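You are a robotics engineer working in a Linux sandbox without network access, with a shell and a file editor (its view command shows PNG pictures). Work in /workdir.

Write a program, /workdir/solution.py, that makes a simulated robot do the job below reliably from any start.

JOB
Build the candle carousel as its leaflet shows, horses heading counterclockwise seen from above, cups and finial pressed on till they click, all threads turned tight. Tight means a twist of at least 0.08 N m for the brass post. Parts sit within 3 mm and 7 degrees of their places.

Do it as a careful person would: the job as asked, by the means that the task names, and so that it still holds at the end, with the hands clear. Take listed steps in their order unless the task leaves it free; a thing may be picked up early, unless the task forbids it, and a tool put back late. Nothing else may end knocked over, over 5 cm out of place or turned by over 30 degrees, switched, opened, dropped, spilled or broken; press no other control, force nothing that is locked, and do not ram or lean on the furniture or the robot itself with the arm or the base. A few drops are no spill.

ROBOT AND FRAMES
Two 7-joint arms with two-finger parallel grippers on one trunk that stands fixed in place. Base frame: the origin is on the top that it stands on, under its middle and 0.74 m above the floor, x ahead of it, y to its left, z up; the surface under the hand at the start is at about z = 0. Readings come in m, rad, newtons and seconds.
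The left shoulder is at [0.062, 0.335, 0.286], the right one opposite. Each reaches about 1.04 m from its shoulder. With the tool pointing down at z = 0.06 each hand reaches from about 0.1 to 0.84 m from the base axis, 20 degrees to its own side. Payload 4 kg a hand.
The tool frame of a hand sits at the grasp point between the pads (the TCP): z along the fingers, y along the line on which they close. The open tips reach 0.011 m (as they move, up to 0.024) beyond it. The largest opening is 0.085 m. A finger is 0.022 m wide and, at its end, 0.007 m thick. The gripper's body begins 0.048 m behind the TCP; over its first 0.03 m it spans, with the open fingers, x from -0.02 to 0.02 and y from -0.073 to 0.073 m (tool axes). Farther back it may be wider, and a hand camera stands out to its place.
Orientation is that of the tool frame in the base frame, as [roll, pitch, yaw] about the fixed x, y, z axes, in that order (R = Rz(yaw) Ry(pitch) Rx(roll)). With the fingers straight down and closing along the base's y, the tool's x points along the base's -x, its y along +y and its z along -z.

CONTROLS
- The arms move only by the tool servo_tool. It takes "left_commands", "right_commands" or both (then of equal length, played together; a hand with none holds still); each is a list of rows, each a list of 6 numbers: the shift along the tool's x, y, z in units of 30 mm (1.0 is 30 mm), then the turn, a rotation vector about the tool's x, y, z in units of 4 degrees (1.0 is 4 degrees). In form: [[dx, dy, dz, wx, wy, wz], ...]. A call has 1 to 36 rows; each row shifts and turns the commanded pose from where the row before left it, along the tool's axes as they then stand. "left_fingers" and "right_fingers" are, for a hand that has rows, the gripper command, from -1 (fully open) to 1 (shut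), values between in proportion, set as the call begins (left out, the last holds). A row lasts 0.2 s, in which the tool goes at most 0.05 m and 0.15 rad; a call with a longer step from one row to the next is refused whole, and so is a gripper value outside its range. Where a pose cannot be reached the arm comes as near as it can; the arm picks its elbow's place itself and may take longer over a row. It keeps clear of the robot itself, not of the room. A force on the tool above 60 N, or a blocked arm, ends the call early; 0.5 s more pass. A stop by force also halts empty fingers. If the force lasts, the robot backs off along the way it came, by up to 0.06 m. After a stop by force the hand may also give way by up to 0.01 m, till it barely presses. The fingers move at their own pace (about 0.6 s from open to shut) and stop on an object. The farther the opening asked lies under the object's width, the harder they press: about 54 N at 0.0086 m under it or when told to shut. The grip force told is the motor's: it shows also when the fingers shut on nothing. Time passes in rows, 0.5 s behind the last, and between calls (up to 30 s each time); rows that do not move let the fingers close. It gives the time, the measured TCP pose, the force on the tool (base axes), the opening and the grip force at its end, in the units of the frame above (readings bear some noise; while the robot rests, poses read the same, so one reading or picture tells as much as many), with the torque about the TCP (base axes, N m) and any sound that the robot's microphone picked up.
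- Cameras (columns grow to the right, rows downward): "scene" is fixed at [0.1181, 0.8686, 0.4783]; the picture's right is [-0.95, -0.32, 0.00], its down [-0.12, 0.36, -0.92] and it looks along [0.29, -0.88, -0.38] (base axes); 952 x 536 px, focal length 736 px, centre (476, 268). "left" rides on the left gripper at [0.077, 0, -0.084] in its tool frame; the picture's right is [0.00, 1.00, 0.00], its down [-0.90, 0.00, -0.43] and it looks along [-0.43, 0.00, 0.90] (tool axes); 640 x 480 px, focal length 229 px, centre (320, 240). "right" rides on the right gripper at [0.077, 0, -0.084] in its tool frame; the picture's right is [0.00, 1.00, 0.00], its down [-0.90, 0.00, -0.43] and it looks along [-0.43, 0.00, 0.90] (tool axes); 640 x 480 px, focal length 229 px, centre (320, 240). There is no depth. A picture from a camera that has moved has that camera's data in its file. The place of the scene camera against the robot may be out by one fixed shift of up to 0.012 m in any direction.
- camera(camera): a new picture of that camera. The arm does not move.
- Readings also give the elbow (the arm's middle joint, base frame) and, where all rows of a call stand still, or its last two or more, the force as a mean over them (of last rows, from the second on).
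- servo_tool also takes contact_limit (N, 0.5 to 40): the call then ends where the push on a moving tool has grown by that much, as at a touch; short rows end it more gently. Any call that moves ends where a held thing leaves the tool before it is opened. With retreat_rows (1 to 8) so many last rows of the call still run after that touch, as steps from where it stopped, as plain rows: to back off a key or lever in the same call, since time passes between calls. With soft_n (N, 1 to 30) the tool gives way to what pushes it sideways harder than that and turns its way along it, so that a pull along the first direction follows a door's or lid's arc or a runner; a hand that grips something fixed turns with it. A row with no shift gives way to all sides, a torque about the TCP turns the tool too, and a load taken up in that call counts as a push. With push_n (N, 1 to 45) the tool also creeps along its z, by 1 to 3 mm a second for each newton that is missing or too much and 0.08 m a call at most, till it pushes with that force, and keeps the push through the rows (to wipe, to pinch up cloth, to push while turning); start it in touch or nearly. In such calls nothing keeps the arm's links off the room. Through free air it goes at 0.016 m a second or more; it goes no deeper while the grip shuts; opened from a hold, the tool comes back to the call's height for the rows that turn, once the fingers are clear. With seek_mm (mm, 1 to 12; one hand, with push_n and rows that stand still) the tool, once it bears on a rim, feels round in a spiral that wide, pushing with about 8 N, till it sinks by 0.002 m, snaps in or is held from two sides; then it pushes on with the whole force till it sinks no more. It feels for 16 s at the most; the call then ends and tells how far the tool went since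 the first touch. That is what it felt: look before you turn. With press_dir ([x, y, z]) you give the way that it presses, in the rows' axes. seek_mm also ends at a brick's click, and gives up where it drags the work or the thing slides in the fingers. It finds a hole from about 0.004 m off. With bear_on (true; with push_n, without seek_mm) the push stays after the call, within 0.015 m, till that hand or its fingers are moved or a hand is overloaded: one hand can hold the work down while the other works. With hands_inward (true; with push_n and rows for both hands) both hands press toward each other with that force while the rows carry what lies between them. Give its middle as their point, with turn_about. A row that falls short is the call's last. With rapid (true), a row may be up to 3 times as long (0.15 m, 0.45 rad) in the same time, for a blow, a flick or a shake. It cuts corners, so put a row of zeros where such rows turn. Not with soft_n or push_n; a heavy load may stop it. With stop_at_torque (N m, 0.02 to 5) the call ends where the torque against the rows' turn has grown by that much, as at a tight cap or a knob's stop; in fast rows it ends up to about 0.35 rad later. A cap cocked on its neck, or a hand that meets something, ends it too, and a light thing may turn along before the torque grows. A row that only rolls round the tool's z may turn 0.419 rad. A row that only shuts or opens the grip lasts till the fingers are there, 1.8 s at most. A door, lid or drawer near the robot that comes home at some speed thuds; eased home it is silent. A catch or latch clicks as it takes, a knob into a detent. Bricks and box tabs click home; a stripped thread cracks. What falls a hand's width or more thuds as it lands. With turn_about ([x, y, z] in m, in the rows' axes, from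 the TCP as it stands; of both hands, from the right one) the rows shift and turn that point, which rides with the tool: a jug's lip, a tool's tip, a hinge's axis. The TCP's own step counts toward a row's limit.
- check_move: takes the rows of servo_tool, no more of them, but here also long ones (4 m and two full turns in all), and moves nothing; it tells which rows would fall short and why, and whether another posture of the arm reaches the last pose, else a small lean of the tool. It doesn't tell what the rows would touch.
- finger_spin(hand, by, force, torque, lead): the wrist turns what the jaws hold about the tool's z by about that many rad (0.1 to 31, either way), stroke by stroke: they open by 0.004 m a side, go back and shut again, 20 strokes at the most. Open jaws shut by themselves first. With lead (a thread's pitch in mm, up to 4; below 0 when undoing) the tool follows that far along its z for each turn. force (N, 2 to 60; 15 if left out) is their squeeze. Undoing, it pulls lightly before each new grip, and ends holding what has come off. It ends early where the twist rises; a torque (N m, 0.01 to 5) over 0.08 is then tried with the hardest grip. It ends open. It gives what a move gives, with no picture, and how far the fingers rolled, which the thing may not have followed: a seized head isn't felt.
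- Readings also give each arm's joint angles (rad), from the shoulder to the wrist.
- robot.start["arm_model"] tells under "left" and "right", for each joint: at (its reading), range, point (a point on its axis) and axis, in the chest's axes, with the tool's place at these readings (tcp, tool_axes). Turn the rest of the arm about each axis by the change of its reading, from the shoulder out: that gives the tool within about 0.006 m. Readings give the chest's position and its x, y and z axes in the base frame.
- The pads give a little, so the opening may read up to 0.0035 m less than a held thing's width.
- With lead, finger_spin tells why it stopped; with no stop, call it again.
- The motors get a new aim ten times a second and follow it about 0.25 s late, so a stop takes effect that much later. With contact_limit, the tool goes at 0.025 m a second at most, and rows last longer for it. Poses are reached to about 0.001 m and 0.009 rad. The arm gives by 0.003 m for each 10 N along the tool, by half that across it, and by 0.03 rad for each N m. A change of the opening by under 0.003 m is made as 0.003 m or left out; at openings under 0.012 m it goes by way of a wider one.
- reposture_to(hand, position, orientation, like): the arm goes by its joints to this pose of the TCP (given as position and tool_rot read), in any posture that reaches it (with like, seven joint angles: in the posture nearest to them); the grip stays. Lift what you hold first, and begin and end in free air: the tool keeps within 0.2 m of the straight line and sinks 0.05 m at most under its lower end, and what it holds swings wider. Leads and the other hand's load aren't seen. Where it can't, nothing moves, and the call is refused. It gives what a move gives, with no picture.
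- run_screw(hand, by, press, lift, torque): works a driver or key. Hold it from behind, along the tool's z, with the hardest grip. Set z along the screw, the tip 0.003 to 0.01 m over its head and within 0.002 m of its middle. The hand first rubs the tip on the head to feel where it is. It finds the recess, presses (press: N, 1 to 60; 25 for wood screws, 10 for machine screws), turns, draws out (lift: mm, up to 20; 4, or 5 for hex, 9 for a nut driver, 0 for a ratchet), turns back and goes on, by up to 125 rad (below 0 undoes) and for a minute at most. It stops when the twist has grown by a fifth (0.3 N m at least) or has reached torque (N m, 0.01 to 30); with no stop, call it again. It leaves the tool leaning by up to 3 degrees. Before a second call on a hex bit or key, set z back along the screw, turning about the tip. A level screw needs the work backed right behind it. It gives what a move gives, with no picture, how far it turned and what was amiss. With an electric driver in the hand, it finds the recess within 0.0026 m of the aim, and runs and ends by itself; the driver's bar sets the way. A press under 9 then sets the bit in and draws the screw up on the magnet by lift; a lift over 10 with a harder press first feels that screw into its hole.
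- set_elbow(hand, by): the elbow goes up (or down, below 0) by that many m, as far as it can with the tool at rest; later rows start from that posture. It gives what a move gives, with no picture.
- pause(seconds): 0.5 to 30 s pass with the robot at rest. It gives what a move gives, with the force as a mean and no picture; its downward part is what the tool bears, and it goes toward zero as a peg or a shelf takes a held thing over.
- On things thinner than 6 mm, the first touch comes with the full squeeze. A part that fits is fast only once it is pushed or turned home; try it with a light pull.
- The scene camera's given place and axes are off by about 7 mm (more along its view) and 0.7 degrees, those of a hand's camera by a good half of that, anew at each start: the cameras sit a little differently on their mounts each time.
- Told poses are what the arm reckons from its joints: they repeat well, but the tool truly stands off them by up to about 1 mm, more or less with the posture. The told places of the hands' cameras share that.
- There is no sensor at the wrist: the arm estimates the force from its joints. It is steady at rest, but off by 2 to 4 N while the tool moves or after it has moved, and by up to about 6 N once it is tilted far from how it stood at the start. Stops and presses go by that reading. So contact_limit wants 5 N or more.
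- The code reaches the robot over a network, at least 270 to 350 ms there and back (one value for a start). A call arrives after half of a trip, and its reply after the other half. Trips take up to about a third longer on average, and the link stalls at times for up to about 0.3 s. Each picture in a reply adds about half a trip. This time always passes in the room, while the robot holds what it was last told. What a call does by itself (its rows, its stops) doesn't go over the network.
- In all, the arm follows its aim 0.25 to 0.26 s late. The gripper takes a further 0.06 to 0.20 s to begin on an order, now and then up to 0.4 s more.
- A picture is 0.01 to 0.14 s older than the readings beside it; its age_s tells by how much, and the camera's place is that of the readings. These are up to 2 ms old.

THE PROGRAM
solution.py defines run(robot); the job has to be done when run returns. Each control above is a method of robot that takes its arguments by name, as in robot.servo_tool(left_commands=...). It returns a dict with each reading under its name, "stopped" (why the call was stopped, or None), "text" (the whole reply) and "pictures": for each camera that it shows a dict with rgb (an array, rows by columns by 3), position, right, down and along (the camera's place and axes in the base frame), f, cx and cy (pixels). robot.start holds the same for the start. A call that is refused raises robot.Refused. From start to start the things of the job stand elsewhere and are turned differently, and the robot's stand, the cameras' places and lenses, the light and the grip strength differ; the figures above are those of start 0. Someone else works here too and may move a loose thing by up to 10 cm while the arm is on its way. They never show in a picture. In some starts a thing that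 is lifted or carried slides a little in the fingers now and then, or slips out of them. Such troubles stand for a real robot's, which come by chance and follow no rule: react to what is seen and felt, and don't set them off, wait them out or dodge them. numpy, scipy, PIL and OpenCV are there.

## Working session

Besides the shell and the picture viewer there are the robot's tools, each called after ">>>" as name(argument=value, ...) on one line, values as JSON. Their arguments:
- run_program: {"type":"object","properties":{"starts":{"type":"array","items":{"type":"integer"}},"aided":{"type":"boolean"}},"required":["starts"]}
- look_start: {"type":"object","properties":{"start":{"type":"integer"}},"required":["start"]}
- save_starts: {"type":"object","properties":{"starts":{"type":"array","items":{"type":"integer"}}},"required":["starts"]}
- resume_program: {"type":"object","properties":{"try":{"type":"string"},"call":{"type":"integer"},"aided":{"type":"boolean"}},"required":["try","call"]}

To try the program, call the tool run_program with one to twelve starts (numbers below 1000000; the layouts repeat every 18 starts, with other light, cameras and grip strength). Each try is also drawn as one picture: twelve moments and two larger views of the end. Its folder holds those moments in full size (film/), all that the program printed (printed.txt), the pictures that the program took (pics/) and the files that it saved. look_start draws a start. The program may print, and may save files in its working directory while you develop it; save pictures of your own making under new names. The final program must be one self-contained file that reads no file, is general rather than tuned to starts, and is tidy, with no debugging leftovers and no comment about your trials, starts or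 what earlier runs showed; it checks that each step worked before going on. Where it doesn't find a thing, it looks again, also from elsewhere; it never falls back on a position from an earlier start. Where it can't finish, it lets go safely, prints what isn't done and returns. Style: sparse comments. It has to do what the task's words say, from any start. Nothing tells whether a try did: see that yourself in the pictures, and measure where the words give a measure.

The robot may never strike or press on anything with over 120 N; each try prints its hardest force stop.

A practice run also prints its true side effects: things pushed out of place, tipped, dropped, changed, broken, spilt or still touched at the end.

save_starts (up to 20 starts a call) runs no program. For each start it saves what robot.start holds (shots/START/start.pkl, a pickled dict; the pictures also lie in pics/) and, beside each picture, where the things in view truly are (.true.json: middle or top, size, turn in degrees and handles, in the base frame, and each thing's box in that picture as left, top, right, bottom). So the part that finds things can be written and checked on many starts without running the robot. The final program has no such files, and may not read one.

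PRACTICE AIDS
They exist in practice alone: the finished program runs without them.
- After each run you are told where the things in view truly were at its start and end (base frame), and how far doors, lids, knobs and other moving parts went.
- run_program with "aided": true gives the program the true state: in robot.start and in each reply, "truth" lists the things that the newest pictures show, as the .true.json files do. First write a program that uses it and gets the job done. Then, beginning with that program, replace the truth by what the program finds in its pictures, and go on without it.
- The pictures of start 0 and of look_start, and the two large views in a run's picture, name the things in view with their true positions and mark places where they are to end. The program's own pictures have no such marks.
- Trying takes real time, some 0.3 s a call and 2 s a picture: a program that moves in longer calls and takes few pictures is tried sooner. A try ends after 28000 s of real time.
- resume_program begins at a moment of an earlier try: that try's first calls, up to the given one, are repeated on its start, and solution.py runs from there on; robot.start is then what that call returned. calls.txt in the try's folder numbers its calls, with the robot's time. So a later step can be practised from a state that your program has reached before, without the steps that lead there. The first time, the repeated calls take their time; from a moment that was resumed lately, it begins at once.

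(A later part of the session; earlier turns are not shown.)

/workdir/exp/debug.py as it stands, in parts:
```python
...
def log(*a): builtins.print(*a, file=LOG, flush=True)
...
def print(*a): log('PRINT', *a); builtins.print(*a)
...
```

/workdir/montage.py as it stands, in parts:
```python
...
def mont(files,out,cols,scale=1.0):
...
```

```bash
cd /workdir; cat src/h_task.py exp/debug.py; cat build.sh lg.sh dev.py
```

```text
# ---------------------------------------------------------------- building

ORDER = ('cup', 'post', 'turntable', 'horse', 'candle', 'canopy', 'fan', 'finial')
# Height of a seated part's foot, and how far above that it first meets what it goes on.
SEATS = {'cup': (0.022, 0.008), 'post': (0.022, 0.010), 'turntable': (0.036, 0.158), 'horse': (0.040, 0.0075),
         'candle': (0.032, 0.016), 'canopy': (0.1045, 0.0895), 'fan': (0.1465, 0.0475), 'finial': (0.1835, 0.0105)}
POCKET_RADIUS = 0.0391


class Builder(Scene):
    def __init__(self, robot):
        super().__init__(robot)
        self.active, self.holder, self.load = self.arms[0], None, None

    def seats(self, kind):
        if kind == 'horse':
            turntable = self.of_kind('turntable', True)[0].pose
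            poses = [turntable @ spin(angle) @ upright((POCKET_RADIUS, 0, 0), PI / 2) for angle in POCKET_ANGLES]
        else:
            poses = [self.base.pose @ stud for stud in STUDS] if COUNTS[kind] == 4 else [self.base.pose]
        return [shifted(pose, UP * (SEATS[kind][0] - pose[2, 3])) for pose in poses]

    def free_seats(self, kind):
        return [seat for seat in self.seats(kind)
                if all(norm((seat - part.pose)[:2, 3]) > 0.02 for part in self.of_kind(kind, True))]

    def aim(self, arm, goal, within, point=(0, 0, 0)):
        """Goes to the pose, then shifts till that point of the tool is where it should be."""
        arm.servo(blend(arm.pose, goal, 0.015) + [goal])
        for _ in range(3):
            miss = apply(goal, point) - apply(arm.pose, point)
            if norm(miss * (1, 1, 0.3)) < within:
                break
            arm.line(shifted(arm.pose, miss))

    def fetch(self, plan):
        arm, part = plan.arm, plan.part
        self.active = arm
        if not self.travel(arm, shifted(plan.pick, UP * HOVER), plan.width + PICK_GAP):
            raise Trouble(f'no way to the {part.kind}')
        grip, view, others = inverse(part.pose) @ plan.pick, self.look(arm), self.all_but(part)
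        seen = settle(part, [view], others, 0.004, 0.1, (8, 4, 2))
        if score(seen, [view], others) < 0.42:
            raise Trouble(f'the {part.kind} is not where it was')
        part.pose = seen.pose
        pick = part.pose @ grip
        arm.line(shifted(pick, UP * 0.004), 0.006, contact_limit=9)
        if arm.pose[2, 3] > pick[2, 3] + 0.007:
            raise Trouble(f'the hand met something over the {part.kind}')
        self.aim(arm, pick, 0.0006 if part.kind == 'post' else 0.0015)
        self.holder = arm
        arm.stand(opening=plan.width - 0.0086)
        if abs(arm.opening - plan.width) > 0.0035:
            raise Trouble(f'the {part.kind} is not in the fingers')
        held = inverse(arm.pose) @ part.pose
        self.load = part.at(shifted(held, (0, -held[1, 3] + (inverse(grip))[1, 3], 0)))
        self.reference = self.seen_in_hand(self.look(arm))
        self.check(arm.rise(HOVER, 0.015))

    def check(self, reply):
        if reply['stopped']:
            raise Trouble(reply['stopped'])

    def seen_in_hand(self, view):
        tool = self.holder.pose
        part = self.load.at(tool @ self.load.pose)
        doubt = [0.003, 0.0005, 0.003, 0, 0.06, 0]
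        move = fit([part], [view], self.all_but(part), doubt, tool @ frame((0, 0, 0.012)), (8, 4, 2))
        return inverse(tool) @ move @ part.pose

    def sight_work(self, view, kind):
        """Measures anew where the base, and for a horse the turntable, stands."""
        work = [thing for thing in self.things if thing.placed or thing.kind == 'base']
        others = self.all_but(self.load, *work) + [self.load.at(self.holder.pose @ self.load.pose)]
        rigid = [thing for thing in work if thing.kind in ('base', 'cup', 'post')]
        rest = [thing for thing in work if thing not in rigid]
        move = fit(rigid, [view], others + rest, [0.004, 0.004, 0, 0, 0, 0.05], self.base.pose, (8, 4, 2))
        self.move_work(move)
        if kind == 'horse':
            move = fit(rest, [view], others + rigid, [0.001, 0.001, 0, 0, 0, 0.1], self.base.pose, (8, 4, 2))
            for thing in rest:
                thing.pose = move @ thing.pose
        if score(self.base, [view], others + [thing for thing in work if thing is not self.base]) < 0.5:
            raise Trouble('the base is not where it was')

    def height(self, seat):
        return (self.holder.pose @ self.load.pose)[2, 3] - seat[2, 3]

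    def press(self, force, **options):
        arm = self.holder
        return arm.stand(5, push_n=force, press_dir=(-arm.pose[2, :3]).tolist(), **options)

    def insert(self, seat, slack):
        """Lowers the load on to its seat, feeling for the way in wherever it lands on a rim."""
        arm = self.holder
        for _ in range(3):
            arm.rise(-self.height(seat) - 0.004, 0.004 if self.height(seat) > 0.03 else 0.002, contact_limit=6)
            if self.height(seat) < slack:
                return
            self.press(8, seek_mm=3)
        raise Trouble(f'the {self.load.kind} does not go in')

    def click_home(self):
        for force in (25, 35, 45):
            if 'snap' in str(self.press(force).get('heard')):
                return
        raise Trouble(f'the {self.load.kind} did not click')

    def screw_tight(self):
        arm = self.holder
        for _ in range(4):
            reply = arm.take(self.robot.finger_spin(hand=arm.side, by=12, force=20, torque=0.13, lead=1))
            if 'torque asked' in str(reply['stopped']):
                return
        raise Trouble('the post did not come tight')

    def release(self, width, rise):
        arm, part = self.holder, self.load.original
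        arm.rise(0.0, 0.002)
        part.pose = arm.pose @ self.load.pose
        arm.stand(opening=width + RELEASE_GAP)
        self.holder = self.load = None
        arm.rise(rise, 0.012)

    def deliver(self, plan, seat):
        arm, kind = plan.arm, plan.part.kind
        entry = SEATS[kind][1]
        if not self.travel(arm, shifted(plan.place, UP * (entry + 0.015)), load=self.load):
            raise Trouble(f'no way for the {kind}')
        view = self.look(arm)
        self.sight_work(view, kind)
        now = self.seen_in_hand(view)
        self.slip = now @ inverse(self.reference)
        seat = min(self.seats(kind), key=lambda pose: norm((pose - seat)[:2, 3]))
        if kind != 'horse':
            seat = upright(seat[:3, 3], 0) @ frame(turn=rotvec(arm.pose @ self.load.pose) * UP)
        goal = seat @ inverse(self.load.pose)
        self.aim(arm, shifted(goal, UP * (entry + 0.004)), 0.0006, self.load.pose[:3, 3])
        self.insert(seat, {'cup': 0.004, 'post': 0.0065, 'finial': 0.005}.get(kind, 0.003))
        if kind in ('cup', 'finial'):
            self.click_home()
        if kind == 'post':
            self.screw_tight()
        self.release(plan.width, HOVER)
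        plan.part.pose, plan.part.placed = seat, True
        self.look(arm)

    def set_down(self, plan, spot):
        arm = plan.arm
        if not self.travel(arm, shifted(plan.place, UP * 0.015), load=self.load):
            raise Trouble(f'no way for the {plan.part.kind}')
        self.slip = self.seen_in_hand(self.look(arm))
        arm.rise(-self.load.at(arm.pose @ self.load.pose).bottom - 0.003, 0.002, contact_limit=5)
        self.release(plan.width, HOVER)

    def free_spots(self, part):
        """Places on the table within easy reach, the roomiest first."""
        points = self.room_for(part).points
        spots = np.array(list(itertools.product(np.arange(0.16, 0.5, 0.02), np.arange(-0.5, 0.7, 0.02))))
        room = np.minimum(cdist(spots, points[points[:, 2] < 0.15, :2]).min(1) - part.shape.radius, 0.06)
        reach = cdist(spots, [arm.shoulder[:2] for arm in self.arms])
        worth = room - 0.1 * (ramp(reach, 0.62, 0.8) + ramp(reach, 0.3, 0.15)).sum(1) * 0.2
        chosen = []
        for spot in spots[np.argsort(-worth)][room[np.argsort(-worth)] > 0.01]:
            if all(norm(spot - other) > 0.09 for other in chosen):
                chosen.append(spot)
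        return chosen[:6]

    def staging(self, parts, seats, steepest):
        """A transfer to a free spot from which the part can be taken to a seat."""
        kind = parts[0].kind
        for part in parts:
            rests = [resting(kind)] + [resting(kind, tip) for tip in FALLEN[kind][:1] if kind != 'horse' and lean(part.pose) > 0.1]
            for spot in self.free_spots(part):
                stops = [part.at(upright((*spot, 0), yaw) @ rest) for rest in rests
                         for yaw in rad(np.arange(0, 360, 30 if kind == 'horse' or lean(rest) > 0.1 else 360))]
                onward = options(self.arms, stops, seats, self.room_for, steepest)
                there = options(self.arms, [part], [stop.pose for stop in stops], self.room_for)
                both = [([plan for plan in there if plan.seat == number], [plan for plan in onward if plan.part is stop])
                        for number, stop in enumerate(stops)]
                both = sorted((pair for pair in both if all(pair)), key=lambda pair: pair[0][0].charge + pair[1][0].charge)
                for first, second in both[:4]:
                    second = first_feasible(second, self.room_for, SEATS[kind][1], 6)
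                    first = second and first_feasible(first, self.room_for, 0, 10)
                    if first:
                        return first, stops[first.seat].pose
        raise Trouble(f'no way to get the {kind} to its place')

    def mount(self, kind):
        parts, seats = self.of_kind(kind, False), self.free_seats(kind)
        if not parts:
            raise Trouble(f'a {kind} is missing')
        steepest = 0.05 if kind == 'post' else STEEPEST
        plans = [plan for plan in options(self.arms, parts, seats, self.room_for, steepest) if plan.width < 0.04]
        plan = first_feasible(plans, self.room_for, SEATS[kind][1])
        if plan:
            self.fetch(plan)
            self.deliver(plan, seats[plan.seat])
        else:
            plan, spot = self.staging(parts, seats, steepest)
            self.fetch(plan)
            self.set_down(plan, spot)
        self.park(plan.arm)

    def recover(self):
        """Frees the hand after a mishap and looks afresh at where things are."""
        arm = self.active
        centre = arm.pose[:3, 3]
        if self.holder:
            arm.stand(opening=min(arm.opening + 0.02, 0.085))
            if self.load:
                self.things.remove(self.load.original)
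            self.holder = self.load = None
        arm.rise(max(0.2 - arm.pose[2, 3], 0.02))
        self.search(arm, centre)

    def build(self):
        mishaps = 0
        for kind in ORDER:
            while self.free_seats(kind):
                try:
                    self.mount(kind)
                except Trouble as trouble:
                    print('Trying again:', trouble)
                    mishaps += 1
                    if mishaps > 5:
                        raise
                    self.recover()


def run(robot):
    builder = Builder(robot)
    builder.explore()
    builder.build()


import builtins, pickle, time as _time, traceback, os, glob
LOG = open('log.txt', 'w')
np.set_printoptions(suppress=True, linewidth=220)
def log(*a): builtins.print(*a, file=LOG, flush=True)
def mm(v): return np.round(np.asarray(v) * 1000, 1)
def brief(p): return f'{mm(p[:3,3])} yaw {np.degrees(heading(p[:3,0])):.1f} lean {np.degrees(lean(p)):.1f}'
NAMES = {'carousel base':'base','carousel turntable':'turntable','carousel horse':'horse','striped canopy':'canopy','wooden fan':'fan','short red candle':'candle','brass post':'post','yellow finial':'finial','candle cup':'cup'}
class Proxy:
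    def __init__(s, robot, n=0):
        s.r, s.start, s.Refused, s.n, s.truth, s.b = robot, robot.start, robot.Refused, n, None, None
    def __getattr__(s, name):
        def call(**k):
            s.n += 1
            try: r = getattr(s.r, name)(**k)
            except s.Refused as e:
                log(f'  #{s.n} {name} REFUSED {e}'); raise
            if name == 'camera':
                s.truth = r.get('truth'); log(f'  #{s.n} camera {k["camera"]}'); return r
            if name == 'check_move':
                if 'fall short' in r['text']: log(f'  #{s.n} check', r['text'][:230].replace('\n', ' '))
                return r
            side = k.get('hand') or ('left' if 'left_commands' in k else 'right')
            o = {a: (len(b) if a.endswith('commands') else np.round(b, 3).tolist()) for a, b in k.items() if a not in ('hand', 'press_dir', 'like', 'orientation', 'position')}
            x = {a: b for a, b in r.items() if not a.startswith(('left_', 'right_', 'chest', 'stopped', 'left joints', 'right joints')) and a not in ('time', 'text', 'pictures', 'truth')}
            log(f'  #{s.n} {name[:5]}', ' '.join(f'{a.replace("_commands","").replace("left_","").replace("right_","")}={b}' for a, b in o.items()), f't{r["time"]:.0f}', mm(r[side + '_position']), 'F', np.round(r[side + '_ft_force']), f'w{r[side + "_width"]*1000:.1f}', (r['stopped'] or '')[:70], str(x)[:260] if x else '')
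            return r
        return call
def truth_of(b, part):
    T = [t for t in (b.robot.truth or []) if NAMES.get(t['name']) == part.kind]
    if not T: return ''
    t = min(T, key=lambda t: norm(t['centre'] - part.middle))
    return f"TRUTH {mm(t['centre'])} z {t['foot_top_z']} yaw {t['yaw']} tilt {t['tilt']} (mine {mm(part.middle)})"
def hook(cls, name, before=None, after=None):
    f = getattr(cls, name)
    def g(self, *a, **k):
        if before: before(self, *a, **k)
        r = f(self, *a, **k)
        if after: after(self, r, *a, **k)
        return r
    setattr(cls, name, g)
def save_state(b):
    pickle.dump(dict(start={k: v for k, v in b.robot.start.items() if k in ('arm_model', 'chest position')}, things=[(t.kind, t.pose, t.placed) for t in b.things],
                     leaflets=[(t.pose, t.shape.all_corners) for t in b.fixed if t.kind == 'leaflet'], clutter=b.clutter.astype(np.float16), readings={k: v for k, v in b.arms[0].readings.items() if k.startswith(('left_', 'right_'))},
                     lenses=[(b.lenses[a].mount, b.lenses[a].offset) for a in b.arms]), open(f'state{b.robot.n}.pkl', 'wb'))
def load_state(robot, path):
    S = pickle.load(open(path, 'rb')); robot.start.update(S['start'])
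    for k, v in S['readings'].items(): robot.start.setdefault(k, v)
    robot.start['pictures'] = pickle.load(open('/workdir/shots/0/start.pkl', 'rb'))['pictures']
    b = Builder(robot)
    for k, p, placed in S['things']: b.things.append(Thing(k, p)); b.things[-1].placed = placed
    b.fixed += [Thing('leaflet', p, Shape([('paper', c)], 1)) for p, c in S['leaflets']]; b.clutter = S['clutter'].astype(float)
    for a, (m, o) in zip(b.arms, S['lenses']): b.lenses[a].mount, b.lenses[a].offset = m, o
    return b
T0 = _time.time()
def on_mount(b, kind): log(f'== {kind} state{b.robot.n} real {_time.time()-T0:.0f}'); save_state(b)
hook(Builder, 'mount', on_mount)
hook(Builder, 'fetch', lambda b, p: log(f' plan {p.arm.side} charge {p.charge:.2f} part {brief(p.part.pose)} tilts {np.degrees(tilt_of(p.pick)):.0f}/{np.degrees(tilt_of(p.place)):.0f} cam {p.pick[2,0]:.1f} w {p.width}'),
     lambda b, r, p: log(' fetched', brief(p.part.pose), truth_of(b, p.part)))
hook(Builder, 'seen_in_hand', None, lambda b, r, v: log(' in hand: d', mm((r - b.load.pose)[:3, 3]), np.round(np.degrees(rotvec(r @ inverse(b.load.pose))), 1), 'score %.2f' % score(b.load.at(b.holder.pose @ r), [v], b.all_but(b.load)), truth_of(b, b.load.at(b.holder.pose @ b.load.pose))))
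hook(Builder, 'sight_work', None, lambda b, r, v, k: log(' base', brief(b.base.pose), truth_of(b, b.base), *[brief(t.pose) + truth_of(b, t) for t in b.of_kind('turntable', True) if k == 'horse']))
hook(Builder, 'insert', lambda b, seat, s: log(' insert at', brief(seat), 'foot', brief(b.holder.pose @ b.load.pose)), lambda b, r, seat, s: log(' inserted, foot', brief(b.holder.pose @ b.load.pose)))
hook(Builder, 'deliver', None, lambda b, r, p, s: log(' placed', truth_of(b, p.part)))
hook(Scene, 'explore', None, lambda b, r: log(' found', [(t.kind, np.round(t.pose[:2, 3], 3).tolist()) for t in b.things], [(mm(l.offset[:3, 3]), np.round(np.degrees(rotvec(l.offset)), 2)) for l in b.lenses.values()]))
hook(Scene, 'review', None, lambda b, r, *a: log(' review', [(t.kind, np.round(t.pose[:2, 3], 3).tolist(), int(np.degrees(lean(t.pose)))) for t in b.things if not t.placed], 'missing', dict(b.missing(COUNTS))))
hook(Builder, 'set_down', None, lambda b, r, p, s: log(' set down', brief(p.part.pose)))
def print(*a): log('PRINT', *a); builtins.print(*a)
_run = run
def run(robot):
    try:
        if 'arm_model' in robot.start and robot.start.get('time', 0) < 0.5: _run(Proxy(robot))
        else:
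            path = open('/workdir/resume.txt').read().strip()
            load_state(Proxy(robot, int(path.split('state')[-1][:-4])), path).build()
    except Exception: log(traceback.format_exc()); builtins.print('CRASH', traceback.format_exc()[-200:])
    log('end real %.0f' % (_time.time() - T0))
#!/bin/bash
cd /workdir
cat src/*.py "$@" > solution.py
python3 -c "import ast;ast.parse(open('solution.py').read())"
#!/bin/bash
# lg.sh RUN [from-pattern]: log without plain travel lines
grep -v -E "camera|servo (left|right)=[0-9]+ (fingers=[-0-9.]+ )?t[0-9]+ .* w[0-9.]+ +$" /workdir/runs/$1/log.txt | sed 's/stopped in row/row/; s/the force on the tool changed by as much/touch/; s/  */ /g' | cut -c1-${2:-230}
import glob,pickle,os,sys,time
for f in sorted(glob.glob('/workdir/src/*.py')): exec(compile(open(f).read(),f,'exec'))
TRUTH=pickle.load(open('/workdir/truth.pkl','rb'))
def shots(s):
    L=pickle.load(open(glob.glob(f'/workdir/runs/00[789]_start{s}/shots.pkl')[0] if isinstance(s,int) else s,'rb'))
    for e in L: e['rgb']=cv2.imdecode(e['png'],1)
    return L
def grid(ims,cols):
    h=max(i.shape[0] for i in ims); w=max(i.shape[1] for i in ims)
    M=np.zeros((-(-len(ims)//cols)*h,cols*w,3),np.uint8)
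    for k,i in enumerate(ims): r,c=divmod(k,cols); M[r*h:r*h+i.shape[0],c*w:c*w+i.shape[1]]=i
    return M
def save(ims,cols,name='a'): cv2.imwrite(f'/workdir/v/{name}.png',grid(ims,cols)[:,:,::-1])
MOUNT=np.eye(4); MOUNT[:3,:3]=np.array([[0,1,0],[-0.9028,0,-0.43],[-0.43,0,0.9028]]).T; MOUNT[:3,3]=[0.077,0,-0.084]
KIND={'carousel base':'base','carousel turntable':'turntable','carousel horse':'horse','striped canopy':'canopy','wooden fan':'fan','short red candle':'candle','brass post':'post','yellow finial':'finial','candle cup':'cup'}
def true_pose(t):
    k=KIND[t['name']]; c=np.array(t['centre']); yaw=rad(t['yaw'])
    if t['tilt']<5: return upright((c[0],c[1],c[2]-t['size'][2]/2),yaw)
    return None
def load(s):
    L=shots(s); lens={}
    for side in('left','right'):
        ms=[inverse(e['tool'])@camera_pose(e) for e in L if e['side']==side]
        if ms: lens[side]=Lens(frame(np.mean([m[:3,3] for m in ms],0),np.mean([rotvec(m) for m in ms],0)))
    for e in L: e['view']=View(e,lens[e['side']],e['opening'])
    return L,lens
def overlay(view,things,focus,others=(),zoom=None,size=300,reach=2,gamma=0.75):
    px=view.project(apply(focus.pose,focus.shape.all_corners)); c=(px.min(0)+px.max(0))/2; h=max((px.max(0)-px.min(0)).max()*0.62,16) if zoom is None else zoom
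    k=size/2/h; A=np.array([[k,0,size/2-k*c[0]],[0,k,size/2-k*c[1]]])
    im=cv2.warpAffine((255*np.clip(view.rgb/255,0,1)**gamma).astype(np.uint8),A,(size,size),flags=cv2.INTER_CUBIC)
    for t in things:
        _,p,n,col=outline(t,view,[o for o in others if o is not t])
        for q in p: cv2.circle(im,tuple(np.round((A@np.r_[q,1])*16).astype(int)),12,(0,255,255),-1,cv2.LINE_AA,4)
    return im
def calibrated(s):
    cal={**pickle.load(open('/workdir/cal0.pkl','rb')),**pickle.load(open('/workdir/cal1.pkl','rb'))}
    L,lens=load(s)
    for k in lens: lens[k].offset=cal[s,k][0]
    return L,lens
FIXED=[Thing('mast',np.eye(4),MAST)]+[Thing('ped',frame((0.06,y,0)),PEDESTAL) for y in(0.33,-0.33)]
def report(s,found):
    out=[]; used=set()
    for t in found:
        c=[(norm(np.array(u['centre'][:2])-t.middle[:2]),i,u) for i,u in enumerate(TRUTH[s]) if KIND.get(u['name'])==t.kind]
        d,i,u=min(c,key=lambda v:v[0]) if c else (9,-1,None)
        if d<0.01:
            used.add(i); e=''
            if t.kind in('horse','turntable','base'): f=FOLDS[t.kind]; e='/%.0f'%(np.degrees(wrap((heading(t.pose[:3,0])-rad(u['yaw']))*f))/f)
            out.append(f"{t.kind[:3]} {d*1000:.1f}{e} q{getattr(t,'quality',0):.2f}")
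        else: out.append(f"?{t.kind} {np.round(t.pose[:2,3],3)} {np.degrees(heading(t.pose[:3,0])):.0f} q{getattr(t,'quality',0):.2f}")
    print(s,' | '.join(out),'MISSING',[(u['name'],u['centre']) for i,u in enumerate(TRUTH[s]) if i not in used and u['name'] in KIND],flush=True)
```

```bash
cd /workdir; ./lg.sh 017_start2 260 | awk '/== canopy/{p=1} p' | head -70; ls runs/017_start2 runs/017_start2/pics | tail -50
```

```text
== canopy state370 real 995
 plan left charge 2.09 part [482.4 249.7 0. ] yaw -0.2 lean 0.0 tilts 0/0 cam 0.0 w 0.0288
 #374 servo left=9 contact_limit=9 t992 [482.3 249.7 57.7] F [0. 0. 2.] w44.3 
 in hand: d [-0.2 -0.1 0.1] [ 0. -0.2 -0. ] score 0.72 TRUTH [483. 250. 21.] z [0.0, 0.042] yaw -90.0 tilt 0 (mine [482.2 249.3 21. ])
 fetched [482.2 249.7 0. ] yaw -0.1 lean 0.0 TRUTH [483. 250. 21.] z [0.0, 0.042] yaw -90.0 tilt 0 (mine [482.2 249.7 21. ])
 base [332.5 77.3 -0. ] yaw -1.6 lean 0.0 TRUTH [333. 78. 16.] z [0.0, 0.032] yaw -91.0 tilt 0 (mine [332.5 77.3 16. ])
 in hand: d [0.9 0.3 0.1] [ 0. -0.3 0. ] score 0.70 TRUTH [332. 79. 229.] z [0.208, 0.25] yaw 119.0 tilt 0 (mine [332.1 79.1 229.5])
 insert at [332.5 77.3 104.5] yaw -151.2 lean 0.0 foot [332.5 77.5 198.8] yaw -151.2 lean 0.2
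 #384 servo left=25 contact_limit=6 t1015 [332.2 77.4 161.1] F [-1. 2. 3.] w28.9 row 25 (left hand): the force on the tool changed by as muc 
 inserted, foot [332.6 77.6 106.2] yaw -151.2 lean 0.2
 placed TRUTH [333. 77. 127.] z [0.106, 0.148] yaw 119.0 tilt 0 (mine [332.5 77.3 125.5])
== fan state389 real 1044
 plan left charge 1.03 part [ 432.1 -154.9 0. ] yaw 9.8 lean 0.0 tilts 0/0 cam 0.0 w 0.0312
 #393 servo left=9 contact_limit=9 t1038 [ 432. -154.5 40.2] F [-1. 0. 1.] w47.5 
 in hand: d [-0.2 0. 0.1] [-0. -0. 0.] score 0.79 TRUTH [ 433. -155. 13.] z [0.0, 0.026] yaw -80.0 tilt 0 (mine [ 432. -154.6 13. ])
 fetched [ 432.1 -154.8 -0. ] yaw 9.7 lean 0.0 TRUTH [ 433. -155. 13.] z [0.0, 0.026] yaw -80.0 tilt 0 (mine [ 432.1 -154.8 13. ])
PRINT Trying again: the base is not where it was
 #411 repos t1077 [310. 580.1 356. ] F [-0. 1. 0.] w85.3 
 review [('base', [0.332, 0.078], 0), ('block', [0.295, -0.164], 0), ('finial', [0.496, 0.121], 88)] missing {'fan': 1}
 #431 repos t1114 [309.8 580.3 355.8] F [-1. 1. -1.] w85.3 
 #451 repos t1149 [ 310.2 -579.8 356.2] F [-0. -1. -0.] w85.3 
 review [('base', [0.332, 0.078], 0), ('block', [0.297, -0.165], 0), ('finial', [0.496, 0.121], 88)] missing {'fan': 1}
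== fan state451 real 1157
PRINT Trying again: a fan is missing
 #462 repos t1178 [310. 580.4 356. ] F [-0. -0. -0.] w85.3 
 review [('base', [0.332, 0.078], 0), ('block', [0.297, -0.165], 0), ('finial', [0.496, 0.121], 88)] missing {'fan': 1}
 #482 repos t1216 [309.8 580.8 355.7] F [-0. 0. -1.] w85.3 
 #502 repos t1253 [ 310. -580.2 356.1] F [-1. 0. -1.] w85.3 
 review [('base', [0.332, 0.078], 0), ('block', [0.297, -0.165], 0), ('finial', [0.496, 0.121], 88)] missing {'fan': 1}
== fan state502 real 1248
PRINT Trying again: a fan is missing
 #513 repos t1282 [309.6 579.7 355.4] F [-1. 1. 0.] w85.3 
 review [('base', [0.332, 0.078], 0), ('block', [0.297, -0.165], 0), ('finial', [0.496, 0.121], 88)] missing {'fan': 1}
 #533 repos t1321 [310. 579.8 355.9] F [ 0. 1. -1.] w85.3 
 #553 repos t1356 [ 310.6 -580. 355.7] F [ 0. 0. -0.] w85.3 
 review [('base', [0.332, 0.078], 0), ('block', [0.297, -0.165], 0), ('finial', [0.496, 0.121], 88)] missing {'fan': 1}
== fan state553 real 1339
PRINT Trying again: a fan is missing
Traceback (most recent call last):
 File "solution.py", line 1518, in run
 load_state(Proxy(robot, int(path.split('state')[-1][:-4])), path).build()
 ~~~~~~~~~~~~~~~~~~~~~~~~~~~~~~~~~~~~~~~~~~~~~~~~~~~~~~~~~~~~~~~~~~~~~~~^^
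 File "solution.py", line 1431, in build
 self.mount(kind)
 ~~~~~~~~~~^^^^^^
 File "solution.py", line 1482, in g
 r = f(self, *a, **k)
 File "solution.py", line 1401, in mount
 raise Trouble(f'a {kind} is missing')
<run_path>.Trouble: a fan is missing

end real 1339
550_right.json
550_right.png
552_right.json
552_right.png
554_right.json
554_right.png
559_left.json
559_left.png
561_left.json
561_left.png
564_left.json
564_left.png
566_left.json
566_left.png
570_left.json
570_left.png
572_left.json
572_left.png
574_left.json
574_left.png
576_left.json
576_left.png
578_left.json
578_left.png
580_left.json
580_left.png
582_left.json
582_left.png
584_left.json
584_left.png
586_left.json
586_left.png
590_right.json
590_right.png
592_right.json
592_right.png
594_right.json
594_right.png
596_right.json
596_right.png
598_right.json
598_right.png
601_right.json
601_right.png
603_right.json
603_right.png
605_right.json
605_right.png
607_right.json
607_right.png
```

View /workdir/start0/pics/000_scene.png

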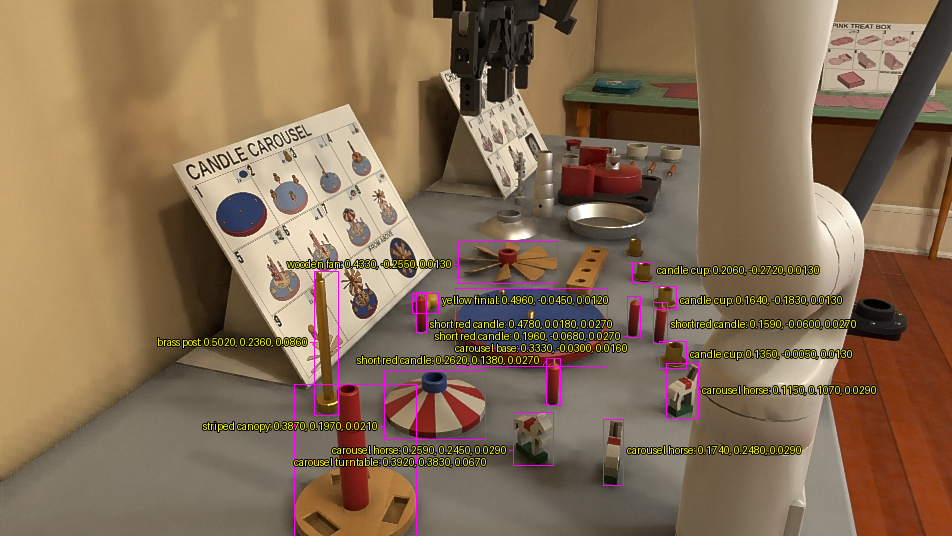

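```bash
cd /workdir; ls runs/017_start2/pics/*.png | sed 's/.*\///' | tr '\n' ' ' | cut -c1-900; echo; grep -n -A22 "== fan state389" runs/017_start2/log.txt | cut -c1-170; cat montage.py
```

```text
152_left.png 160_left.png 162_left.png 164_left.png 166_left.png 171_left.png 175_left.png 179_left.png 186_left.png 192_right.png 196_right.png 200_right.png 209_right.png 214_left.png 219_left.png 222_left.png 234_left.png 239_right.png 243_right.png 247_right.png 255_right.png 262_right.png 266_right.png 269_right.png 276_right.png 280_left.png 284_left.png 288_left.png 300_left.png 307_right.png 310_right.png 313_left.png 316_left.png 321_right.png 325_right.png 329_right.png 340_right.png 345_right.png 349_right.png 353_right.png 362_right.png 366_left.png 371_left.png 374_left.png 381_left.png 386_right.png 391_right.png 394_right.png 400_right.png 405_left.png 409_left.png 413_left.png 419_left.png 423_left.png 427_left.png 430_left.png 438_left.png 443_left.png 447_left.png 450_left.png 454_left.png 456_left.png 458_left.png 460_left.png 464_left.png 467_left.png 469_left.png 471

373:== fan state389 real 1044
374- plan left charge 1.03 part [ 432.1 -154.9    0. ] yaw 9.8 lean 0.0 tilts 0/0 cam 0.0 w 0.0312
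375-  #391 servo left=32 fingers=-0.111 t1034 [ 428.3 -155.6   90.3] F [0. 1. 1.] w47.5  
376-  #392 camera left
377-  #393 servo left=9 contact_limit=9 t1038 [ 432.  -154.5   40.2] F [-1.  0.  1.] w47.5  
378-  #394 servo left=2 t1039 [ 432.2 -154.6   37.6] F [-1.  0.  1.] w47.5  
379-  #395 servo left=3 fingers=0.468 t1041 [ 432.2 -154.6   37.5] F [-1.  0.  1.] w32.1  
380-  #396 camera left
381- in hand: d [-0.2  0.   0.1] [-0. -0.  0.] score 0.79 TRUTH [ 433. -155.   13.] z [0.0, 0.026] yaw -80.0 tilt 0 (mine [ 432.  -154.6   13. ])
382-  #397 servo left=4 t1043 [ 432.3 -154.7   92.6] F [-0.  1. -1.] w32.1  
383- fetched [ 432.1 -154.8   -0. ] yaw 9.7 lean 0.0 TRUTH [ 433. -155.   13.] z [0.0, 0.026] yaw -80.0 tilt 0 (mine [ 432.1 -154.8   13. ])
384-  #398 servo left=19 t1048 [333.1  77.9 245. ] F [-0.  2.  1.] w32.1  
385-  #399 camera left
386-PRINT Trying again: the base is not where it was
387-  #400 servo left=3 fingers=-0.226 t1050 [333.2  78.  245.2] F [-0.  2.  2.] w52.9  
388-  #401 servo left=1 t1051 [332.8  78.2 265.3] F [-1.  0. -0.] w52.9  
389-  #402 servo left=22 fingers=-1.0 t1056 [263.6  75.3 229.9] F [1. 0. 1.] w85.3  
390-  #403 camera left
391-  #404 servo left=13 fingers=-1.0 t1060 [335.6   7.8 229. ] F [-3.  1.  0.] w85.3  
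392-  #405 camera left
393-  #406 servo left=13 fingers=-1.0 t1064 [402.7  80.3 230.9] F [-1. -0.  1.] w85.3  
394-  #407 camera left
395-  #408 servo left=13 fingers=-1.0 t1068 [330.1 148.  229.1] F [0. 1. 1.] w85.3  
import cv2, numpy as np, sys
def mont(files,out,cols,scale=1.0):
    ims=[cv2.imread(f) for f in files]
    ims=[cv2.resize(i,None,fx=scale,fy=scale,interpolation=cv2.INTER_AREA if scale<1 else cv2.INTER_CUBIC) for i in ims]
    h=max(i.shape[0] for i in ims); w=max(i.shape[1] for i in ims)
    rows=(len(ims)+cols-1)//cols
    M=np.zeros((rows*h,cols*w,3),np.uint8)
    for k,i in enumerate(ims):
        r,c=divmod(k,cols); M[r*h:r*h+i.shape[0],c*w:c*w+i.shape[1]]=i
    cv2.imwrite(out,M)
if __name__=='__main__':
    mont(sys.argv[4:],sys.argv[1],int(sys.argv[2]),float(sys.argv[3]))
```

```bash
cd /workdir; ls runs/017_start2/pics/*.png | sed 's/.*\///' | tr '\n' ' ' | cut -c800-1500; echo; head -3 runs/017_start2/calls.txt; sed -n 395,412p runs/017_start2/calls.txt | cut -c1-120; grep -n camera runs/017_start2/log.txt | awk '{print $2}' | tr '\n' ' ' | cut -c1-600
```

```text
ft.png 454_left.png 456_left.png 458_left.png 460_left.png 464_left.png 467_left.png 469_left.png 471_left.png 473_left.png 475_left.png 477_left.png 479_left.png 481_left.png 485_right.png 487_right.png 489_right.png 491_right.png 493_right.png 495_right.png 497_right.png 499_right.png 502_right.png 507_left.png 509_left.png 511_left.png 513_left.png 517_left.png 519_left.png 521_left.png 523_left.png 525_left.png 527_left.png 529_left.png 532_left.png 534_left.png 538_right.png 540_right.png 542_right.png 544_right.png 546_right.png 548_right.png 550_right.png 552_right.png 554_right.png 559_left.png 561_left.png 564_left.png 566_left.png 570_left.png 572_left.png 574_left.png 576_left.png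 

1 1.1 s servo_tool
2 9.3 s reposture_to
3 11.3 s servo_tool
395 1040.8 s servo_tool
396 1041.1 s camera
397 1043.0 s servo_tool
398 1047.7 s servo_tool
399 1048.0 s camera
400 1050.0 s servo_tool
401 1051.0 s servo_tool
402 1056.3 s servo_tool
403 1056.6 s camera
404 1060.2 s servo_tool
405 1060.6 s camera
406 1064.2 s servo_tool
407 1064.6 s camera
408 1068.2 s servo_tool
409 1068.5 s camera
410 1075.2 s servo_tool
411 1077.0 s reposture_to
412 1079.7 s servo_tool
#122 #129 #131 #133 #135 #139 #143 #146 #153 #158 #162 #165 #174 #178 #183 #186 #195 #200 #204 #207 #215 #221 #225 #228 #234 #238 #242 #246 #257 #263 #266 #269 #271 #276 #280 #284 #294 #299 #303 #306 #315 #319 #323 #326 #333 #338 #342 #345 #351 #356 #360 #363 #369 #373 #377 #380 #388 #392 #396 #399 #403 #405 #407 #409 #413 #415 #417 #419 #421 #423 #425 #427 #429 #433 #435 #437 #439 #441 #443 #445 #447 #449 #454 #456 #458 #460 #464 #466 #468 #470 #472 #474 #476 #478 #480 #484 #486 #488 #490 #492 #494 #496 #498 #500 #505 #507 #509 #511 #515 #517 #519 #521 #523 #525 #527 #529 #531 #535 #537 #539 
```

```bash
cd /workdir; cat > pics.py <<'E'
import sys,glob,re
def pic_map(run):
    calls=[int(m) for m in re.findall(r'#(\d+) camera',open(f'/workdir/runs/{run}/log.txt').read())]
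    files=sorted(glob.glob(f'/workdir/runs/{run}/pics/*.png'),key=lambda f:int(f.split('/')[-1].split('_')[0]))
    files=[f for f in files if not f.split('/')[-1].startswith('000')]
    return dict(zip(calls,files[-len(calls):]))
if __name__=='__main__':
    from montage import mont
    m=pic_map(sys.argv[1]); fs=[m[int(c)] for c in sys.argv[4:]]; print(fs)
    mont(fs,'/workdir/v/a.png',int(sys.argv[2]),float(sys.argv[3]))
E
python3 pics.py 017_start2 3 0.8 373 377 380 388 396 399
```

```text
['/workdir/runs/017_start2/pics/423_left.png', '/workdir/runs/017_start2/pics/427_left.png', '/workdir/runs/017_start2/pics/430_left.png', '/workdir/runs/017_start2/pics/438_left.png', '/workdir/runs/017_start2/pics/447_left.png', '/workdir/runs/017_start2/pics/450_left.png']
```

View /workdir/v/a.png

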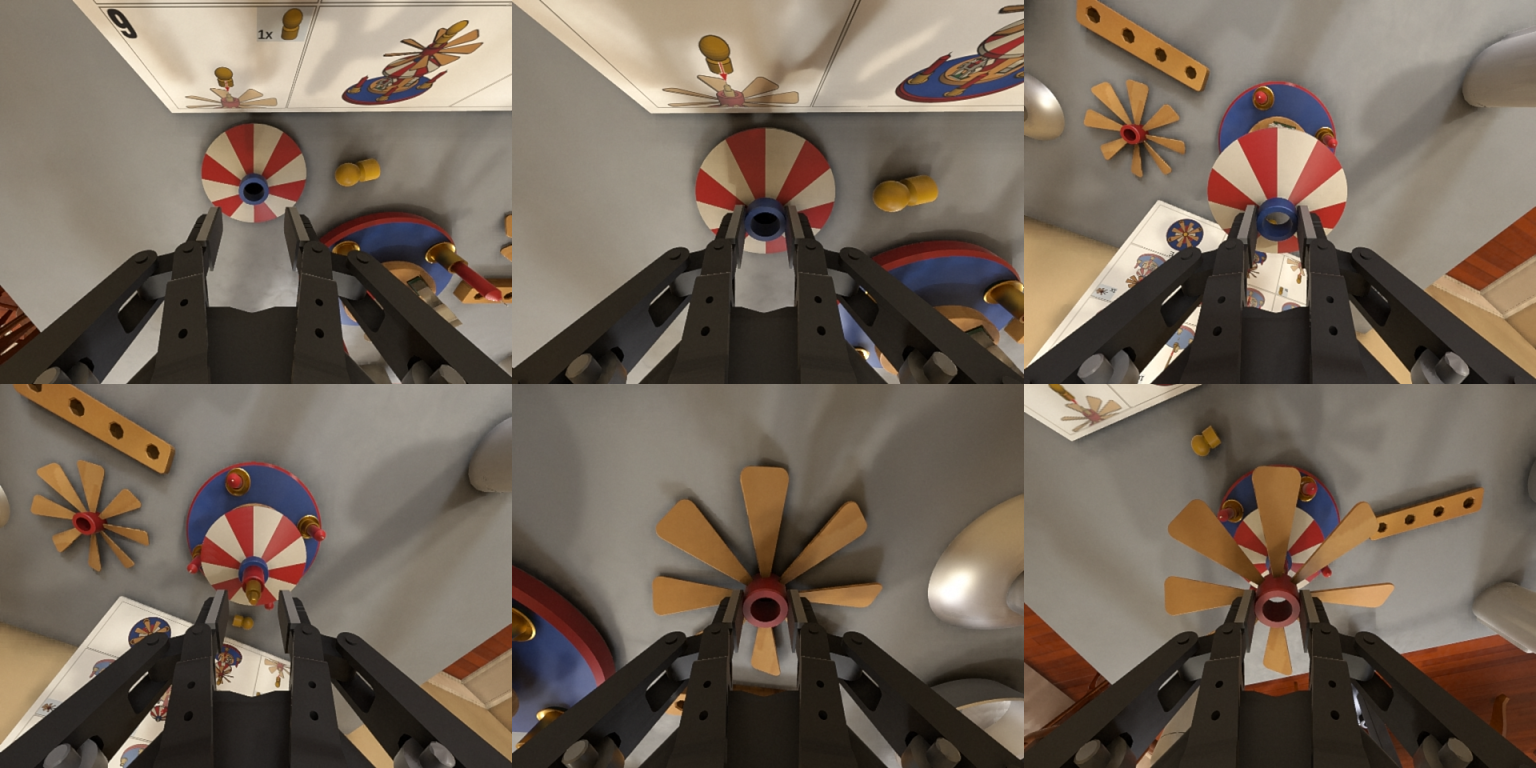

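```bash
cd /workdir; grep -E "push_n|contact_limit=6|finge|insert" runs/016_start2/log.txt runs/017_start2/log.txt -h | grep -v "fingers=" | sed 's/stopped in row/row/; s/the force on the tool changed by as much/touch/; s/  */ /g' | cut -c1-250 | head -60
```

```text
 insert at [391.5 129.6 22. ] yaw -14.9 lean 0.0 foot [390.9 130.1 34.2] yaw -15.0 lean 0.3
 #91 servo left=9 contact_limit=6 t228 [391.9 129.4 58.6] F [0. 1. 2.] w20.8 row 8 (left hand): touch 
 inserted, foot [391.7 129.5 23.7] yaw -15.0 lean 0.3
 #92 servo left=5 push_n=25 t230 [392.4 129.2 58. ] F [-4. 3. 24.] w20.8 
 #93 servo left=5 push_n=35 t232 [393. 130.4 55. ] F [-5. 5. 34.] w20.8 {'heard': 'snap'}
 insert at [274.3 11.3 22. ] yaw 15.5 lean 0.0 foot [274.1 11.4 34.2] yaw 15.5 lean 0.2
 #112 servo left=9 contact_limit=6 t270 [273.8 11. 58.1] F [1. 1. 2.] w20.5 row 8 (left hand): touch 
 inserted, foot [273.8 11.2 23.6] yaw 15.5 lean 0.1
 #113 servo left=5 push_n=25 t272 [274.1 10.6 57.8] F [-1. 4. 25.] w20.5 
 #114 servo left=5 push_n=35 t273 [273.8 10.5 55.9] F [-5. 6. 34.] w20.5 {'heard': 'snap'}
 raise Trouble(f'the {part.kind} is not in the fingers')
<run_path>.Trouble: the cup is not in the fingers
PRINT Trying again: the cup is not in the fingers
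 insert at [391.5 13.8 22. ] yaw 121.0 lean 0.0 foot [391.3 13.7 33.9] yaw 121.0 lean 0.2
 #148 servo left=8 contact_limit=6 t361 [391.8 13.6 58.2] F [-1. 1. 1.] w20.8 row 8 (left hand): touch 
 inserted, foot [392. 13.3 23.2] yaw 121.0 lean 0.1
 #149 servo left=5 push_n=25 t363 [392.6 13. 56.5] F [-4. 4. 23.] w20.8 {'heard': 'snap'}
 insert at [275.6 132.8 22. ] yaw -75.4 lean 0.0 foot [276.1 132.7 33.9] yaw -75.3 lean 0.1
 #167 servo right=8 contact_limit=6 t401 [275.4 132. 63.7] F [-0. -0. 0.] w20.8 row 6 (right hand): the force on the tool changed by as muc 
 #168 servo right=5 push_n=8 seek_mm=3 t404 [274.6 131.8 58.8] F [-1. -0. 0.] w20.5 row 5 (right hand): it sank and bears again, or is held fro {'the right tool went since the first touch': [-0.0011, -0.0003, -0.005]}
 #169 servo right=3 contact_limit=6 t406 [274.6 131.8 58.8] F [-0. -1. 0.] w20.5 row 3 (right hand): the force on the tool changed by as muc 
 inserted, foot [274.6 132.4 23.4] yaw -75.2 lean 0.1
 #170 servo right=5 push_n=25 t408 [273.8 132.1 55.6] F [-3. -8. 25.] w20.5 {'heard': 'snap'}
 insert at [332.9 73.5 22. ] yaw -150.1 lean 0.0 foot [333.3 73.7 36.1] yaw -150.1 lean 0.2
 #189 servo left=10 contact_limit=6 t445 [332.2 73.3 167. ] F [-3. 1. 2.] w11.9 row 8 (left hand): touch 
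 inserted, foot [332.6 74.1 26. ] yaw -150.1 lean 0.3
 #190 finge by=12 force=20 torque=0.13 lead=1 t501 [333.4 74.7 164.9] F [-1. 0. 0.] w18.9 {'fingers rolled': 12.008, 'strokes': 6}
 #191 finge by=12 force=20 torque=0.13 lead=1 t541 [334.4 74.8 163. ] F [-1. 1. 1.] w18.4 the twist at the wrist rose to the torque asked for {'fingers rolled': 6.44, 'strokes': 5}
 insert at [336.1 75. 36. ] yaw 44.5 lean 0.0 foot [336. 75.4 198.8] yaw 44.5 lean 0.1
 #210 servo right=21 contact_limit=6 t582 [334.4 74.5 243.5] F [ 1. -0. -1.] w19.2 
 #211 servo right=21 contact_limit=6 t588 [334.9 74.2 164.5] F [-1. -0. 1.] w19.2 row 21 (right hand): the force on the tool changed by as mu 
 inserted, foot [335.7 75.3 36.2] yaw 44.5 lean 0.2
 insert at [347.5 112.8 40. ] yaw 164.3 lean 0.0 foot [347.5 112.3 52.1] yaw 164.4 lean 0.2
 #230 servo right=9 contact_limit=6 t630 [364.7 107.1 89.9] F [ 1. -0. -0.] w11.9 row 9 (right hand): the force on the tool changed by as muc 
 inserted, foot [347.2 112.4 40.1] yaw 164.4 lean 0.2
 insert at [361.2 47.4 40. ] yaw 43.8 lean 0.0 foot [360.5 47. 52.4] yaw 43.7 lean 0.2
 #251 servo left=9 contact_limit=6 t674 [348.1 34.3 96.8] F [-0. -1. 3.] w11.9 row 6 (left hand): touch 
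 #252 servo left=5 push_n=8 seek_mm=3 t692 [345.1 36.3 90.2] F [ 1. -4. 9.] w11.9 {'the left tool went since the first touch': [-0.0023, 0.0019, -0.0002]}
 #253 servo left=2 contact_limit=6 t693 [345.8 37.8 90.6] F [ 2. -3. 2.] w11.9 row 2 (left hand): touch 
 inserted, foot [359.3 50.5 40.2] yaw 44.7 lean 0.7
 insert at [295.5 68.4 40. ] yaw -75.8 lean 0.0 foot [295.2 68.1 51.8] yaw -75.9 lean 0.1
 #288 servo right=8 contact_limit=6 t789 [290.3 86.3 95.6] F [ 0. -0. 2.] w11.9 row 6 (right hand): the force on the tool changed by as muc 
 #289 servo right=5 push_n=8 seek_mm=3 t792 [290.6 85.6 89.4] F [-0. 0. 2.] w11.9 row 5 (right hand): it sank and bears again, or is held fro {'the right tool went since the first touch': [-0.0001, -0.001, -0.0062]}
 #290 servo right=2 contact_limit=6 t794 [290.6 85.8 89.4] F [-0. -0. 2.] w11.9 row 2 (right hand): the force on the tool changed by as muc 
 inserted, foot [295.3 67.7 39.7] yaw -75.9 lean 0.1
 insert at [392.6 18. 32. ] yaw -75.5 lean 0.0 foot [393.1 17.8 52. ] yaw -75.5 lean 0.4
 #309 servo right=12 contact_limit=6 t839 [392.3 18.1 99.4] F [-0. -1. 1.] w14.0 row 5 (right hand): the force on the tool changed by as muc 
 #310 servo right=5 push_n=8 seek_mm=3 t842 [391.5 16.9 86.9] F [ 1. -1. 1.] w14.0 row 5 (right hand): it sank and bears again, or is held fro {'the right tool went since the first touch': [-0.0007, -0.0012, -0.0127]}
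 #311 servo right=4 contact_limit=6 t844 [391.6 17.1 86.9] F [ 1. -1. 1.] w14.0 row 4 (right hand): the force on the tool changed by as muc 
 inserted, foot [391.6 16.7 34.1] yaw -75.5 lean 0.4
 insert at [272.2 19.4 32. ] yaw -149.9 lean 0.0 foot [271.7 19.2 51.6] yaw -149.9 lean 0.2
 #329 servo left=12 contact_limit=6 t886 [271.5 19.3 86.7] F [-0. 1. 2.] w14.0 row 11 (left hand): the force on the tool changed by as muc 
 inserted, foot [272.1 19.4 34.4] yaw -149.9 lean 0.2
 insert at [394.2 136.1 32. ] yaw -0.5 lean 0.0 foot [394.1 136.3 52.2] yaw -0.5 lean 0.2
 #347 servo right=13 contact_limit=6 t931 [393.5 136.4 86.1] F [ 0. -1. 1.] w14.0 row 13 (right hand): the force on the tool changed by as mu 
 inserted, foot [393.7 136.3 33.6] yaw -0.5 lean 0.2
 insert at [273.8 138.4 32. ] yaw -76.2 lean 0.0 foot [273.9 138.6 51.4] yaw -76.1 lean 0.1
 #365 servo left=12 contact_limit=6 t975 [274. 138.1 85.9] F [-0. 0. 2.] w14.0 row 12 (left hand): the force on the tool changed by as muc 
 inserted, foot [273.6 138. 34.2] yaw -76.1 lean 0.1
 insert at [332.5 77.3 104.5] yaw -151.2 lean 0.0 foot [332.5 77.5 198.8] yaw -151.2 lean 0.2
```

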